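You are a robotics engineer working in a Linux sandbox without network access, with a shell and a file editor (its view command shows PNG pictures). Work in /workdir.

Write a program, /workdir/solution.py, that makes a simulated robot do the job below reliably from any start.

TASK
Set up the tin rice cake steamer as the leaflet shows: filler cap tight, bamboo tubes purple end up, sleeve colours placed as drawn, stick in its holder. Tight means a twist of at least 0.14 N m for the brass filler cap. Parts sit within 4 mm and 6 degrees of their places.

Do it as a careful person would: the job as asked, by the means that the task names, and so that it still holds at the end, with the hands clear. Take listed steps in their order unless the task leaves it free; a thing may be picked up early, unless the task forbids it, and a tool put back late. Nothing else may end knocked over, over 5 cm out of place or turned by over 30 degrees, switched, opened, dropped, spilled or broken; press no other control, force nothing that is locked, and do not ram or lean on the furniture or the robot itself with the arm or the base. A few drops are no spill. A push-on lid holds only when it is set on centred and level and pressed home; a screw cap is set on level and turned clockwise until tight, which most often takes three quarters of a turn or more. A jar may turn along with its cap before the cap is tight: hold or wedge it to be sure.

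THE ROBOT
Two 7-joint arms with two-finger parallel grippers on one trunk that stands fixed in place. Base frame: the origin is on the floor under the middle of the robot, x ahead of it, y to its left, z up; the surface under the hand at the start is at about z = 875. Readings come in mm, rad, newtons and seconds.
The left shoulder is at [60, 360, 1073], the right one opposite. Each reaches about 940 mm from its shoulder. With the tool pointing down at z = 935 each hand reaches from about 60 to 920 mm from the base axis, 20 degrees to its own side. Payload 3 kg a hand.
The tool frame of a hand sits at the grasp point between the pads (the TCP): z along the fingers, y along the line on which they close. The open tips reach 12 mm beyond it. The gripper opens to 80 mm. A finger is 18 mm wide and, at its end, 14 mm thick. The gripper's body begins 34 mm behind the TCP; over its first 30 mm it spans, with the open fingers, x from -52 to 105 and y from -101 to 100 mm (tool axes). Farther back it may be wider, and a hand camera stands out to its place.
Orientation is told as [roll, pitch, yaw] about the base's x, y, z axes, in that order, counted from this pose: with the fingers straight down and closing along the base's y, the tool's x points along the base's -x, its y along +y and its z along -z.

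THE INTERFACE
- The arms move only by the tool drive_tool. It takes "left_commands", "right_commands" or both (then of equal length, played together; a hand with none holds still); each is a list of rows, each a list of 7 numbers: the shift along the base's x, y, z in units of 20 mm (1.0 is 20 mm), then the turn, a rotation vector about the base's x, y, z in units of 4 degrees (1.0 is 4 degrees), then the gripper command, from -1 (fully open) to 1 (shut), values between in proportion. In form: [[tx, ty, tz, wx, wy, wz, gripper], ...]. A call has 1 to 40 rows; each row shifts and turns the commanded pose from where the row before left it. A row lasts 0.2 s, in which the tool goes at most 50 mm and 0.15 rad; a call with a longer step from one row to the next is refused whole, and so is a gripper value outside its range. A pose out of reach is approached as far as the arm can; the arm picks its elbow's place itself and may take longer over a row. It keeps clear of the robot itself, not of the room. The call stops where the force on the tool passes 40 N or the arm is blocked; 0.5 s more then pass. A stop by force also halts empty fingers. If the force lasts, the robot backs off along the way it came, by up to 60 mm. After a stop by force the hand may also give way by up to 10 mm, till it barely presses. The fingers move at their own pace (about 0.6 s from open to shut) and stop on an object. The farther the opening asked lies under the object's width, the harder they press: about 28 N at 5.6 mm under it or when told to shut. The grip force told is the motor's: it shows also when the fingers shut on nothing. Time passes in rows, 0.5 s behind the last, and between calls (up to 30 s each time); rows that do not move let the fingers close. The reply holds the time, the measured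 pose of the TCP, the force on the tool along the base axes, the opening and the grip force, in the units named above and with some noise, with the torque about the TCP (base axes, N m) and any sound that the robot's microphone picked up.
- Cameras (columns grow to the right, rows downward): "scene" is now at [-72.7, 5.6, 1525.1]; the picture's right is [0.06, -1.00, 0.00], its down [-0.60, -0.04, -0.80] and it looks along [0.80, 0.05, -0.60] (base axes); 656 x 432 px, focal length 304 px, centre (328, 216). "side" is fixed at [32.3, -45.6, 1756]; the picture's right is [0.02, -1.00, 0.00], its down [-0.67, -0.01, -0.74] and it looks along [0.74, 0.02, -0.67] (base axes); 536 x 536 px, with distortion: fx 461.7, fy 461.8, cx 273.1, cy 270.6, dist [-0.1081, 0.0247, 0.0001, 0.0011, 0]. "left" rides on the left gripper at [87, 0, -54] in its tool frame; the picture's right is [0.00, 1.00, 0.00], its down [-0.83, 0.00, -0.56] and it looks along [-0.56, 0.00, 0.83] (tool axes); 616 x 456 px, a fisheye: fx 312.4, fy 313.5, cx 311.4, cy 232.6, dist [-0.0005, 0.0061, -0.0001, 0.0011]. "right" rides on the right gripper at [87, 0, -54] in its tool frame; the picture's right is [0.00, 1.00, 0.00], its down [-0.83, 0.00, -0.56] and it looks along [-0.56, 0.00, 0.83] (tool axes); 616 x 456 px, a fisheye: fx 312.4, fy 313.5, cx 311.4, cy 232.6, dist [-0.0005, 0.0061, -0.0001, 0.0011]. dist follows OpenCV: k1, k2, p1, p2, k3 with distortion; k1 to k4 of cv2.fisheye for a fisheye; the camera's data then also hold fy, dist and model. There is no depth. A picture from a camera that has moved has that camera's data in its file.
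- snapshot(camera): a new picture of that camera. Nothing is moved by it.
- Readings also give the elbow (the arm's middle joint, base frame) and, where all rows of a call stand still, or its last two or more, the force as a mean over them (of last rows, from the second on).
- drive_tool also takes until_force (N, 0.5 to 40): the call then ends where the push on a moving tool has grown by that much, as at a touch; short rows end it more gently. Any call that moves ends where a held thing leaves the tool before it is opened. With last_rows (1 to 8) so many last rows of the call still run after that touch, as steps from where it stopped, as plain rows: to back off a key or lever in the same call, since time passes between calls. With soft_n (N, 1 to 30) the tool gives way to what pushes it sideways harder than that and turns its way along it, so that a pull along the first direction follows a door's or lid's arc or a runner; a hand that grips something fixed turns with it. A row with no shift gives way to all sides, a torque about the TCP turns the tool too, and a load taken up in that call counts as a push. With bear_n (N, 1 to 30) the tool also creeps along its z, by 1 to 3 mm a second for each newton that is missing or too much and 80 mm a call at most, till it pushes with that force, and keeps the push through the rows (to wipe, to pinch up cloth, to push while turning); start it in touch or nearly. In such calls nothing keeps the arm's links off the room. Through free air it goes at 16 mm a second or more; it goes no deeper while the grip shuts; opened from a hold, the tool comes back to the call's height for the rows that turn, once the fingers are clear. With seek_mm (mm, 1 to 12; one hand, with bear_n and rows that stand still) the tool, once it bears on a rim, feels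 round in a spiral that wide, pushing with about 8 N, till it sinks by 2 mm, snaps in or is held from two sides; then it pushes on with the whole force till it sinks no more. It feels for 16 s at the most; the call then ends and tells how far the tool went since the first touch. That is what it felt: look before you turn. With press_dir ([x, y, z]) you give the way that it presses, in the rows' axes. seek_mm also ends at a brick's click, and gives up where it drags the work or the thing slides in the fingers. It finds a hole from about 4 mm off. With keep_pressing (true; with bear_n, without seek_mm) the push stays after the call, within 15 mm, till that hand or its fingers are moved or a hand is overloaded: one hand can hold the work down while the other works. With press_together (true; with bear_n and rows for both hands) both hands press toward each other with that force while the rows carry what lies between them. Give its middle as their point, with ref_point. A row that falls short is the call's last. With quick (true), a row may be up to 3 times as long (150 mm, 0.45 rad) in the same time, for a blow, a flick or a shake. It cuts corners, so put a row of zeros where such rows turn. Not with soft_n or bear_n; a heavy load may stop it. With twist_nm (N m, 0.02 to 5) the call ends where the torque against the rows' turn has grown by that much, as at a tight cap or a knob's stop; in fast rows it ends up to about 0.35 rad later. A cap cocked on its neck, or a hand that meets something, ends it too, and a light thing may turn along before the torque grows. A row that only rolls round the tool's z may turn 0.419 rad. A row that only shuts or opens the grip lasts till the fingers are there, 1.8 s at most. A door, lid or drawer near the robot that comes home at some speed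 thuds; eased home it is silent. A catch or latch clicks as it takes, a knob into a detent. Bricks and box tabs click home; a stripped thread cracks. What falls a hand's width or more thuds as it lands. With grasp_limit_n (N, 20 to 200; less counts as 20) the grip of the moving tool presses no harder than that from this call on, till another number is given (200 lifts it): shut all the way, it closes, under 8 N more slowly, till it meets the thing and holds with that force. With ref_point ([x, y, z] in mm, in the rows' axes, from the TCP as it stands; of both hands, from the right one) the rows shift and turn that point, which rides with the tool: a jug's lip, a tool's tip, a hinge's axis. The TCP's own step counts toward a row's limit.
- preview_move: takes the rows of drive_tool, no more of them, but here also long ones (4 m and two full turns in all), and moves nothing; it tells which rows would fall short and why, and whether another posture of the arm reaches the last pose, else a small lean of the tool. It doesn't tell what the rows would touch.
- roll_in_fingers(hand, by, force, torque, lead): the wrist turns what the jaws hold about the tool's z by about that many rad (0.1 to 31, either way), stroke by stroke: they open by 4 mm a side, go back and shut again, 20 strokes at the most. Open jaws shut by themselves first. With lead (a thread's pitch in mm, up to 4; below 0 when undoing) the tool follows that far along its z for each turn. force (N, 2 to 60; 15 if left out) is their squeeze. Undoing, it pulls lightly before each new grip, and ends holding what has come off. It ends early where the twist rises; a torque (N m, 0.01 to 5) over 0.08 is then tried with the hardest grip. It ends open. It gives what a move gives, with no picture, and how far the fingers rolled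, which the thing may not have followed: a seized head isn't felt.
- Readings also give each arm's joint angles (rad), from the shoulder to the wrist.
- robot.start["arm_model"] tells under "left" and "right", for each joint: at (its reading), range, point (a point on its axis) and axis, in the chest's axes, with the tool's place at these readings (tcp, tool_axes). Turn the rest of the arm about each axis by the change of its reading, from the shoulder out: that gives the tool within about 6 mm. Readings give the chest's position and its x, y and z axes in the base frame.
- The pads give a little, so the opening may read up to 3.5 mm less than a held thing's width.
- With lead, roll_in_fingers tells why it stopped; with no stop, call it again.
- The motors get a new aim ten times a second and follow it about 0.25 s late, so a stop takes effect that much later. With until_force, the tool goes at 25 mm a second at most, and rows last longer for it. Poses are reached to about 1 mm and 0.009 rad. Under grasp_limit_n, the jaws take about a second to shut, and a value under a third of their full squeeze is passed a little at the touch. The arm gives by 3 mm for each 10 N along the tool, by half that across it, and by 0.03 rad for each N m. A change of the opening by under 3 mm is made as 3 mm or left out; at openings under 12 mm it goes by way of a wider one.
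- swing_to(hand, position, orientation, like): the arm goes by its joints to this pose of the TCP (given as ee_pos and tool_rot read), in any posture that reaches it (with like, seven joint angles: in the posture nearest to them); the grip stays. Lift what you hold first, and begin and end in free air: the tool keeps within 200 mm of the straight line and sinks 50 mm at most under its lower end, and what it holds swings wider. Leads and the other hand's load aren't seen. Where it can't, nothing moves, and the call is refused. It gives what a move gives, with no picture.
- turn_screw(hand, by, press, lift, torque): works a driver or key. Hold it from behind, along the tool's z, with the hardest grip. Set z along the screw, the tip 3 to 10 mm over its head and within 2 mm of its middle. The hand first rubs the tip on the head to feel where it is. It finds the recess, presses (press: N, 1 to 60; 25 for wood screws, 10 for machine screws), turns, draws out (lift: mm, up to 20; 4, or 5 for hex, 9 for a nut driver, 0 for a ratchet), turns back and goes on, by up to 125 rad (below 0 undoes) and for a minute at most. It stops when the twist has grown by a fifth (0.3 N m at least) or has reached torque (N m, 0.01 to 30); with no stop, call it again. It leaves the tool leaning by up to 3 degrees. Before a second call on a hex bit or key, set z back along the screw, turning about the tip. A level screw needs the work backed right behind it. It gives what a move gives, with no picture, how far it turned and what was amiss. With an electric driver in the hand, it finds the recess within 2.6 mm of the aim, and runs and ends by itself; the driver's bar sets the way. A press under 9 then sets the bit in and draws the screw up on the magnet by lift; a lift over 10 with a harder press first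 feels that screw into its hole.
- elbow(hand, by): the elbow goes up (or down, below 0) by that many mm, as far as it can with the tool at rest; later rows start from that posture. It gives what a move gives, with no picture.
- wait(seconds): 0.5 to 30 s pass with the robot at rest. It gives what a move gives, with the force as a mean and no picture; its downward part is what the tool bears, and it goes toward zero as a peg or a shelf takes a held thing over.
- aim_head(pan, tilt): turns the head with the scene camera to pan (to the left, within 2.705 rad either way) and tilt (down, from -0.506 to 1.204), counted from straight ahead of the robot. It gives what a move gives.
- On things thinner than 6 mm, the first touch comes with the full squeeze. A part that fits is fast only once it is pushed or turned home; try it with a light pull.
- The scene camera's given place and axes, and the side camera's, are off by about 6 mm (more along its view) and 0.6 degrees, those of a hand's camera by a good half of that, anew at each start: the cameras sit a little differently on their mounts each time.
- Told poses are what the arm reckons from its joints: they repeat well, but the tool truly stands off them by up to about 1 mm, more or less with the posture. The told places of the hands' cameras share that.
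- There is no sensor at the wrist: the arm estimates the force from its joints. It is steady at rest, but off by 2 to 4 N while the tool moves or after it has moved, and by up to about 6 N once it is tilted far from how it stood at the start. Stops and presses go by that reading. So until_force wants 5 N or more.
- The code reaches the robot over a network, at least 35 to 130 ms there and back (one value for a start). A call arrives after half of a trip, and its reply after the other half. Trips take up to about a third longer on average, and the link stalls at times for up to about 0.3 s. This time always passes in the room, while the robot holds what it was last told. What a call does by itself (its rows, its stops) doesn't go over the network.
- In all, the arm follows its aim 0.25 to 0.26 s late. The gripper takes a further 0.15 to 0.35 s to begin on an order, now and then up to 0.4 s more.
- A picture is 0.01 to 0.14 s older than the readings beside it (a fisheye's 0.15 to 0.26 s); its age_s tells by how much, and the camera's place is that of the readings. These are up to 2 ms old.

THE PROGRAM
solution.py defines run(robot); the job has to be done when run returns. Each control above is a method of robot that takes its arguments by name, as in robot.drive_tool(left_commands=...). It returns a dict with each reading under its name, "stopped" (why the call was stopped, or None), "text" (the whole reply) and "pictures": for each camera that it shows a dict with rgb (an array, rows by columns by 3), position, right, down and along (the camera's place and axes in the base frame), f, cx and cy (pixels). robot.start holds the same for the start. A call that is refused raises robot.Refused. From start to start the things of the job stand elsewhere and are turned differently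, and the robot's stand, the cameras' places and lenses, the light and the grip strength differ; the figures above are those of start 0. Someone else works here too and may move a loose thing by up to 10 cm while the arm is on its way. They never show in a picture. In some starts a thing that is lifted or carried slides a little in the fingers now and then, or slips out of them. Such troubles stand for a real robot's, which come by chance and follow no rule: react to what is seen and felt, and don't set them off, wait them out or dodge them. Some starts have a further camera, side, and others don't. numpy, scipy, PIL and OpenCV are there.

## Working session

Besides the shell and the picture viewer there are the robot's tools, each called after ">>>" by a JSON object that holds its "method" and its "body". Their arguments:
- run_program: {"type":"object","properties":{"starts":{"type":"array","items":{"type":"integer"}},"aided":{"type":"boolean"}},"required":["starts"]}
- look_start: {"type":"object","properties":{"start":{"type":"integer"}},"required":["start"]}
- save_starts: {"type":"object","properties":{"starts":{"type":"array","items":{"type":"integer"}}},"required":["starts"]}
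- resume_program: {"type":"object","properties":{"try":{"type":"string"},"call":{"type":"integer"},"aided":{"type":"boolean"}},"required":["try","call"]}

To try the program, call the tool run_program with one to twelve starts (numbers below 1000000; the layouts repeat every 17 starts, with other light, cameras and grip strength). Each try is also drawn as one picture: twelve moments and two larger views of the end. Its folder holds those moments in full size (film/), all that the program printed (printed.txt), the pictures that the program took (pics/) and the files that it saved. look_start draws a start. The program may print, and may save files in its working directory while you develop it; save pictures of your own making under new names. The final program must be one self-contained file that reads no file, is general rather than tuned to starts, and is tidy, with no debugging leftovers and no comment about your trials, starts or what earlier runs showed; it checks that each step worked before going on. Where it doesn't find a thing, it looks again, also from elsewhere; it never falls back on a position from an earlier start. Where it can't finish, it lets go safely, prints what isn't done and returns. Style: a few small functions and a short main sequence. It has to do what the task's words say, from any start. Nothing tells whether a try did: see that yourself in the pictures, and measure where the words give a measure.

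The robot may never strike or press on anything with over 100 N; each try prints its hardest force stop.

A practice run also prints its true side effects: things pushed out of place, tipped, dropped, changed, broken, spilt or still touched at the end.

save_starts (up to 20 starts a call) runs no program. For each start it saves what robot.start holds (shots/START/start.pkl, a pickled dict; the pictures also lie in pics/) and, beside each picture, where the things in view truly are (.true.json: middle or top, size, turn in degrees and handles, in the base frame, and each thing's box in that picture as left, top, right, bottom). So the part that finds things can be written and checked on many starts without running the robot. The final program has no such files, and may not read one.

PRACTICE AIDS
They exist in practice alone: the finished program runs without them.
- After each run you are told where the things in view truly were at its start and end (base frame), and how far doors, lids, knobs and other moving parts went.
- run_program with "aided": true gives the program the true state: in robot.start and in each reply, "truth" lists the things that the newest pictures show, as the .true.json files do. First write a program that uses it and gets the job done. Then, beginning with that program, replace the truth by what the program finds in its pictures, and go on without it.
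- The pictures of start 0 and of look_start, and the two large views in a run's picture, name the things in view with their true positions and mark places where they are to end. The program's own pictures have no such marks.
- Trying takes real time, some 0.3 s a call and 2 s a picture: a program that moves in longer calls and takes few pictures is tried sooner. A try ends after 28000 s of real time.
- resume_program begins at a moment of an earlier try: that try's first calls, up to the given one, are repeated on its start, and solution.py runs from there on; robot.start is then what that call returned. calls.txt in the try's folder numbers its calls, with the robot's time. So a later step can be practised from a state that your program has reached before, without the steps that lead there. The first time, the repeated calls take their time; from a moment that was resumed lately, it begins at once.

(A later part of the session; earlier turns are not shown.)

>>> {"method": "run_program", "body": {"starts": [220,221,222,223], "aided": true}}

```text
start 220: the program ran to its end; ended at 1152 s after 610 calls; force stops 0; side effects: none; picture: runs/062_start220/film.png
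truly, at the start (base frame, mm): tin steamer boiler middle [703.0, 235.0, 935.0], turned -87.0 degrees; tin nozzle lid middle [690.0, -12.0, 898.0], turned -55.0 degrees; bamboo tube middle [745.0, -163.0, 956.0], turned -90.0 degrees; cloth grip sleeve middle [642.0, -199.0, 916.0], turned -90.0 degrees; bamboo tube middle [745.0, -219.0, 956.0], turned -90.0 degrees; cloth grip sleeve middle [642.0, -263.0, 916.0], turned -90.0 degrees; bamboo tube middle [745.0, -275.0, 956.0], turned -90.0 degrees; cloth grip sleeve middle [642.0, -135.0, 916.0], turned -90.0 degrees; push stick middle [743.0, -322.0, 969.0], turned -90.0 degrees; brass filler cap middle [645.0, -317.0, 897.0], turned -90.0 degrees; ice block middle [861.0, 188.0, 896.0], turned 180.0 degrees; ice block middle [885.0, 140.0, 896.0], turned 180.0 degrees; ice tub middle [885.0, 165.0, 890.0], turned 180.0 degrees; ice block middle [909.0, 188.0, 896.0], turned 180.0 degrees; melamine bowl middle [885.0, 325.0, 903.0], turned 180.0 degrees; steamer parts tray middle [690.0, -130.0, 892.0], turned -90.0 degrees
truly, at the end (base frame, mm): tin steamer boiler middle [703.0, 235.0, 935.0], turned -88.0 degrees; tin nozzle lid middle [703.0, 235.0, 990.0], turned -88.0 degrees; bamboo tube middle [723.0, 281.0, 1058.0], turned 39.0 degrees; cloth grip sleeve middle [653.0, 234.0, 1042.0], turned -58.0 degrees; bamboo tube middle [727.0, 191.0, 1058.0], turned 25.0 degrees; cloth grip sleeve middle [726.0, 191.0, 1042.0], turned 31.0 degrees; bamboo tube middle [654.0, 233.0, 1058.0], turned 22.0 degrees; cloth grip sleeve middle [722.0, 281.0, 1042.0], turned -146.0 degrees; push stick middle [644.0, 159.0, 986.0], turned -53.0 degrees; brass filler cap middle [758.0, 237.0, 1006.0], turned 103.0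 degrees; steamer leaflet middle [691.0, 600.0, 1008.0], turned -92.0 degrees; steamer parts tray middle [690.0, -129.0, 892.0], turned -90.0 degrees
truly, parts that move: bowl cabinet left drawer slides from 0 (shut) to 328 (open) mm: 0 at the start, 0 to 0 on the way, 0 at the end; ice crusher lid turns from 0 (shut) to 110 (open) degrees: -0 at the start, -0 to -0 on the way, -0 at the end; bowl cabinet right drawer slides from 0 (shut) to 328 (open) mm: 0 at the start, 0 to 0 on the way, 0 at the end
['put in the yellow sleeve: dropped on purpose', 'put in the yellow sleeve: it slipped out of the fingers', 'While looking closely: the left hand cannot look there', 'put in the blue sleeve: it slipped out of the fingers', 'put in the stick: it has slid too far in the fingers', 'The steamer is set up.'] SHORT left travel [ 518.5  379.1 1210.1] to [ 520.  380. 1210.] [ 0.6 -0. ] F [ 0.5 -0.7  1.1] w 80.

start 221: the program ran to its end; ended at 1085 s after 585 calls; force stops 0; side effects: none; picture: runs/062_start221/film.png
truly, at the start (base frame, mm): tin steamer boiler middle [735.0, 252.0, 935.0], turned -95.0 degrees; tin nozzle lid middle [743.0, -6.0, 898.0], turned -53.0 degrees; bamboo tube middle [803.0, -155.0, 956.0], turned -88.0 degrees; cloth grip sleeve middle [701.0, -194.0, 916.0], turned -88.0 degrees; bamboo tube middle [805.0, -211.0, 956.0], turned -88.0 degrees; cloth grip sleeve middle [703.0, -258.0, 916.0], turned -88.0 degrees; bamboo tube middle [807.0, -267.0, 956.0], turned -88.0 degrees; cloth grip sleeve middle [699.0, -130.0, 916.0], turned -88.0 degrees; push stick middle [806.0, -313.0, 969.0], turned -88.0 degrees; brass filler cap middle [708.0, -312.0, 897.0], turned -88.0 degrees; ice block middle [911.0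, 188.0, 896.0], turned 180.0 degrees; melamine bowl middle [935.0, 325.0, 903.0], turned 180.0 degrees; steamer parts tray middle [747.0, -124.0, 892.0], turned -88.0 degrees; steamer leaflet middle [733.0, 616.0, 1008.0], turned -90.0 degrees; ice block middle [935.0, 140.0, 896.0], turned 180.0 degrees; ice tub middle [935.0, 165.0, 890.0], turned 180.0 degrees
truly, at the end (base frame, mm): tin steamer boiler middle [734.0, 253.0, 935.0], turned -95.0 degrees; tin nozzle lid middle [735.0, 253.0, 990.0], turned -95.0 degrees; bamboo tube middle [760.0, 296.0, 1058.0], turned 8.0 degrees; cloth grip sleeve middle [684.0, 257.0, 1042.0], turned 5.0 degrees; bamboo tube middle [752.0, 205.0, 1058.0], turned 15.0 degrees; cloth grip sleeve middle [752.0, 205.0, 1042.0], turned -4.0 degrees; bamboo tube middle [685.0, 257.0, 1058.0], turned 20.0 degrees; cloth grip sleeve middle [760.0, 297.0, 1042.0], turned -57.0 degrees; push stick middle [667.0, 183.0, 987.0], turned -50.0 degrees; brass filler cap middle [789.0, 248.0, 1006.0], turned 115.0 degrees; steamer leaflet middle [733.0, 616.0, 1008.0], turned -90.0 degrees
truly, parts that move: bowl cabinet left drawer slides from 0 (shut) to 328 (open) mm: 0 at the start, 0 to 0 on the way, 0 at the end; ice crusher lid turns from 0 (shut) to 110 (open) degrees: -0 at the start, -0 to -0 on the way, -0 at the end; bowl cabinet right drawer slides from 0 (shut) to 328 (open) mm: 0 at the start, 0 to 0 on the way, 0 at the end
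['put in the blue sleeve: it has slid too far in the fingers', 'put in the red sleeve: dropped on purpose', 'While looking closely: the left hand cannot look there', 'put in the red sleeve: it does not go in', 'put in the stick: it has slid too far in the fingers', 'The steamer is set up.'] The steamer is set up.

start 222: the program ran to its end; ended at 905 s after 525 calls; force stops 0; side effects: none; picture: runs/062_start222/film.png
truly, at the start (base frame, mm): tin steamer boiler middle [737.0, 242.0, 935.0], turned -87.0 degrees; tin nozzle lid middle [742.0, -7.0, 898.0], turned -54.0 degrees; bamboo tube middle [801.0, -156.0, 956.0], turned -89.0 degrees; cloth grip sleeve middle [698.0, -195.0, 916.0], turned -89.0 degrees; bamboo tube middle [802.0, -212.0, 956.0], turned -89.0 degrees; cloth grip sleeve middle [700.0, -259.0, 916.0], turned -89.0 degrees; bamboo tube middle [803.0, -268.0, 956.0], turned -89.0 degrees; cloth grip sleeve middle [697.0, -131.0, 916.0], turned -89.0 degrees; push stick middle [802.0, -315.0, 969.0], turned -89.0 degrees; brass filler cap middle [704.0, -313.0, 897.0], turned -89.0 degrees; steamer parts tray middle [745.0, -125.0, 892.0], turned -89.0 degrees
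truly, at the end (base frame, mm): tin steamer boiler middle [738.0, 242.0, 935.0], turned -87.0 degrees; tin nozzle lid middle [739.0, 241.0, 990.0], turned -87.0 degrees; bamboo tube middle [757.0, 288.0, 1058.0], turned 15.0 degrees; cloth grip sleeve middle [698.0, -195.0, 916.0], turned -89.0 degrees; bamboo tube middle [763.0, 197.0, 1058.0], turned 30.0 degrees; cloth grip sleeve middle [675.0, 121.0, 915.0], turned -161.0 degrees; bamboo tube middle [689.0, 238.0, 1058.0], turned 21.0 degrees; cloth grip sleeve middle [756.0, 288.0, 1042.0], turned -54.0 degrees; push stick middle [804.0, -314.0, 968.0], turned -89.0 degrees; brass filler cap middle [792.0, 245.0, 1006.0], turned 176.0 degrees; steamer leaflet middle [727.0, 605.0, 1008.0], turned -91.0 degrees
truly, parts that move: bowl cabinet left drawer slides from 0 (shut) to 328 (open) mm: 0 at the start, 0 to 0 on the way, 0 at the end; bowl cabinet right drawer slides from 0 (shut) to 328 (open) mm: 0 at the start, 0 to 0 on the way, 0 at the end; ice crusher lid turns from 0 (shut) to 110 (open) degrees: -0 at the start, -0 to -0 on the way, -0 at the end
['put in the blue sleeve: there is no room for the left hand', 'put in the blue sleeve: there is no room for the left hand', 'put in the blue sleeve: there is no room for the left hand', 'put in the blue sleeve: there is no room for the left hand', 'put in the blue sleeve: there is no room for the left hand', 'Not done: put in the blue sleeve, and all that follows it.'] Not done: put in the blue sleeve, and all that follows it.

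start 223: the program ran to its end; ended at 409 s after 223 calls; force stops 0; side effects: none; picture: runs/062_start223/film.png
truly, at the start (base frame, mm): tin steamer boiler middle [662.0, 239.0, 935.0], turned -90.0 degrees; tin nozzle lid middle [688.0, -7.0, 898.0], turned -53.0 degrees; bamboo tube middle [748.0, -157.0, 956.0], turned -88.0 degrees; cloth grip sleeve middle [647.0, -196.0, 916.0], turned -88.0 degrees; bamboo tube middle [750.0, -213.0, 956.0], turned -88.0 degrees; cloth grip sleeve middle [649.0, -260.0, 916.0], turned -88.0 degrees; bamboo tube middle [752.0, -269.0, 956.0], turned -88.0 degrees; cloth grip sleeve middle [644.0, -132.0, 916.0], turned -88.0 degrees; push stick middle [752.0, -315.0, 969.0], turned -88.0 degrees; brass filler cap middle [653.0, -314.0, 897.0], turned -88.0 degrees; steamer parts tray middle [692.0, -125.0, 892.0], turned -88.0 degrees
truly, at the end (base frame, mm): tin steamer boiler middle [662.0, 239.0, 935.0], turned -90.0 degrees; tin nozzle lid middle [662.0, 240.0, 990.0], turned -91.0 degrees; bamboo tube middle [748.0, -157.0, 956.0], turned -88.0 degrees; cloth grip sleeve middle [647.0, -196.0, 916.0], turned -88.0 degrees; bamboo tube middle [750.0, -213.0, 956.0], turned -88.0 degrees; cloth grip sleeve middle [649.0, -260.0, 916.0], turned -88.0 degrees; bamboo tube middle [752.0, -269.0, 956.0], turned -88.0 degrees; cloth grip sleeve middle [644.0, -132.0, 916.0], turned -88.0 degrees; push stick middle [753.0, -315.0, 968.0], turned -88.0 degrees; brass filler cap middle [636.0, 124.0, 891.0], turned 172.0 degrees; steamer leaflet middle [682.0, 610.0, 1008.0], turned -93.0 degrees; steamer parts tray middle [692.0, -125.0, 892.0], turned -88.0 degrees
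truly, parts that move: bowl cabinet left drawer slides from 0 (shut) to 328 (open) mm: 0 at the start, 0 to 0 on the way, 0 at the end; bowl cabinet right drawer slides from 0 (shut) to 328 (open) mm: 0 at the start, 0 to 0 on the way, 0 at the end
['put on the cap: there is no room for the left hand', 'put on the cap: there is no room for the left hand', 'put on the cap: there is no room for the left hand', 'put on the cap: there is no room for the left hand', 'put on the cap: there is no room for the left hand', 'Not done: put on the cap, and all that follows it.'] Not done: put on the cap, and all that follows it.
```

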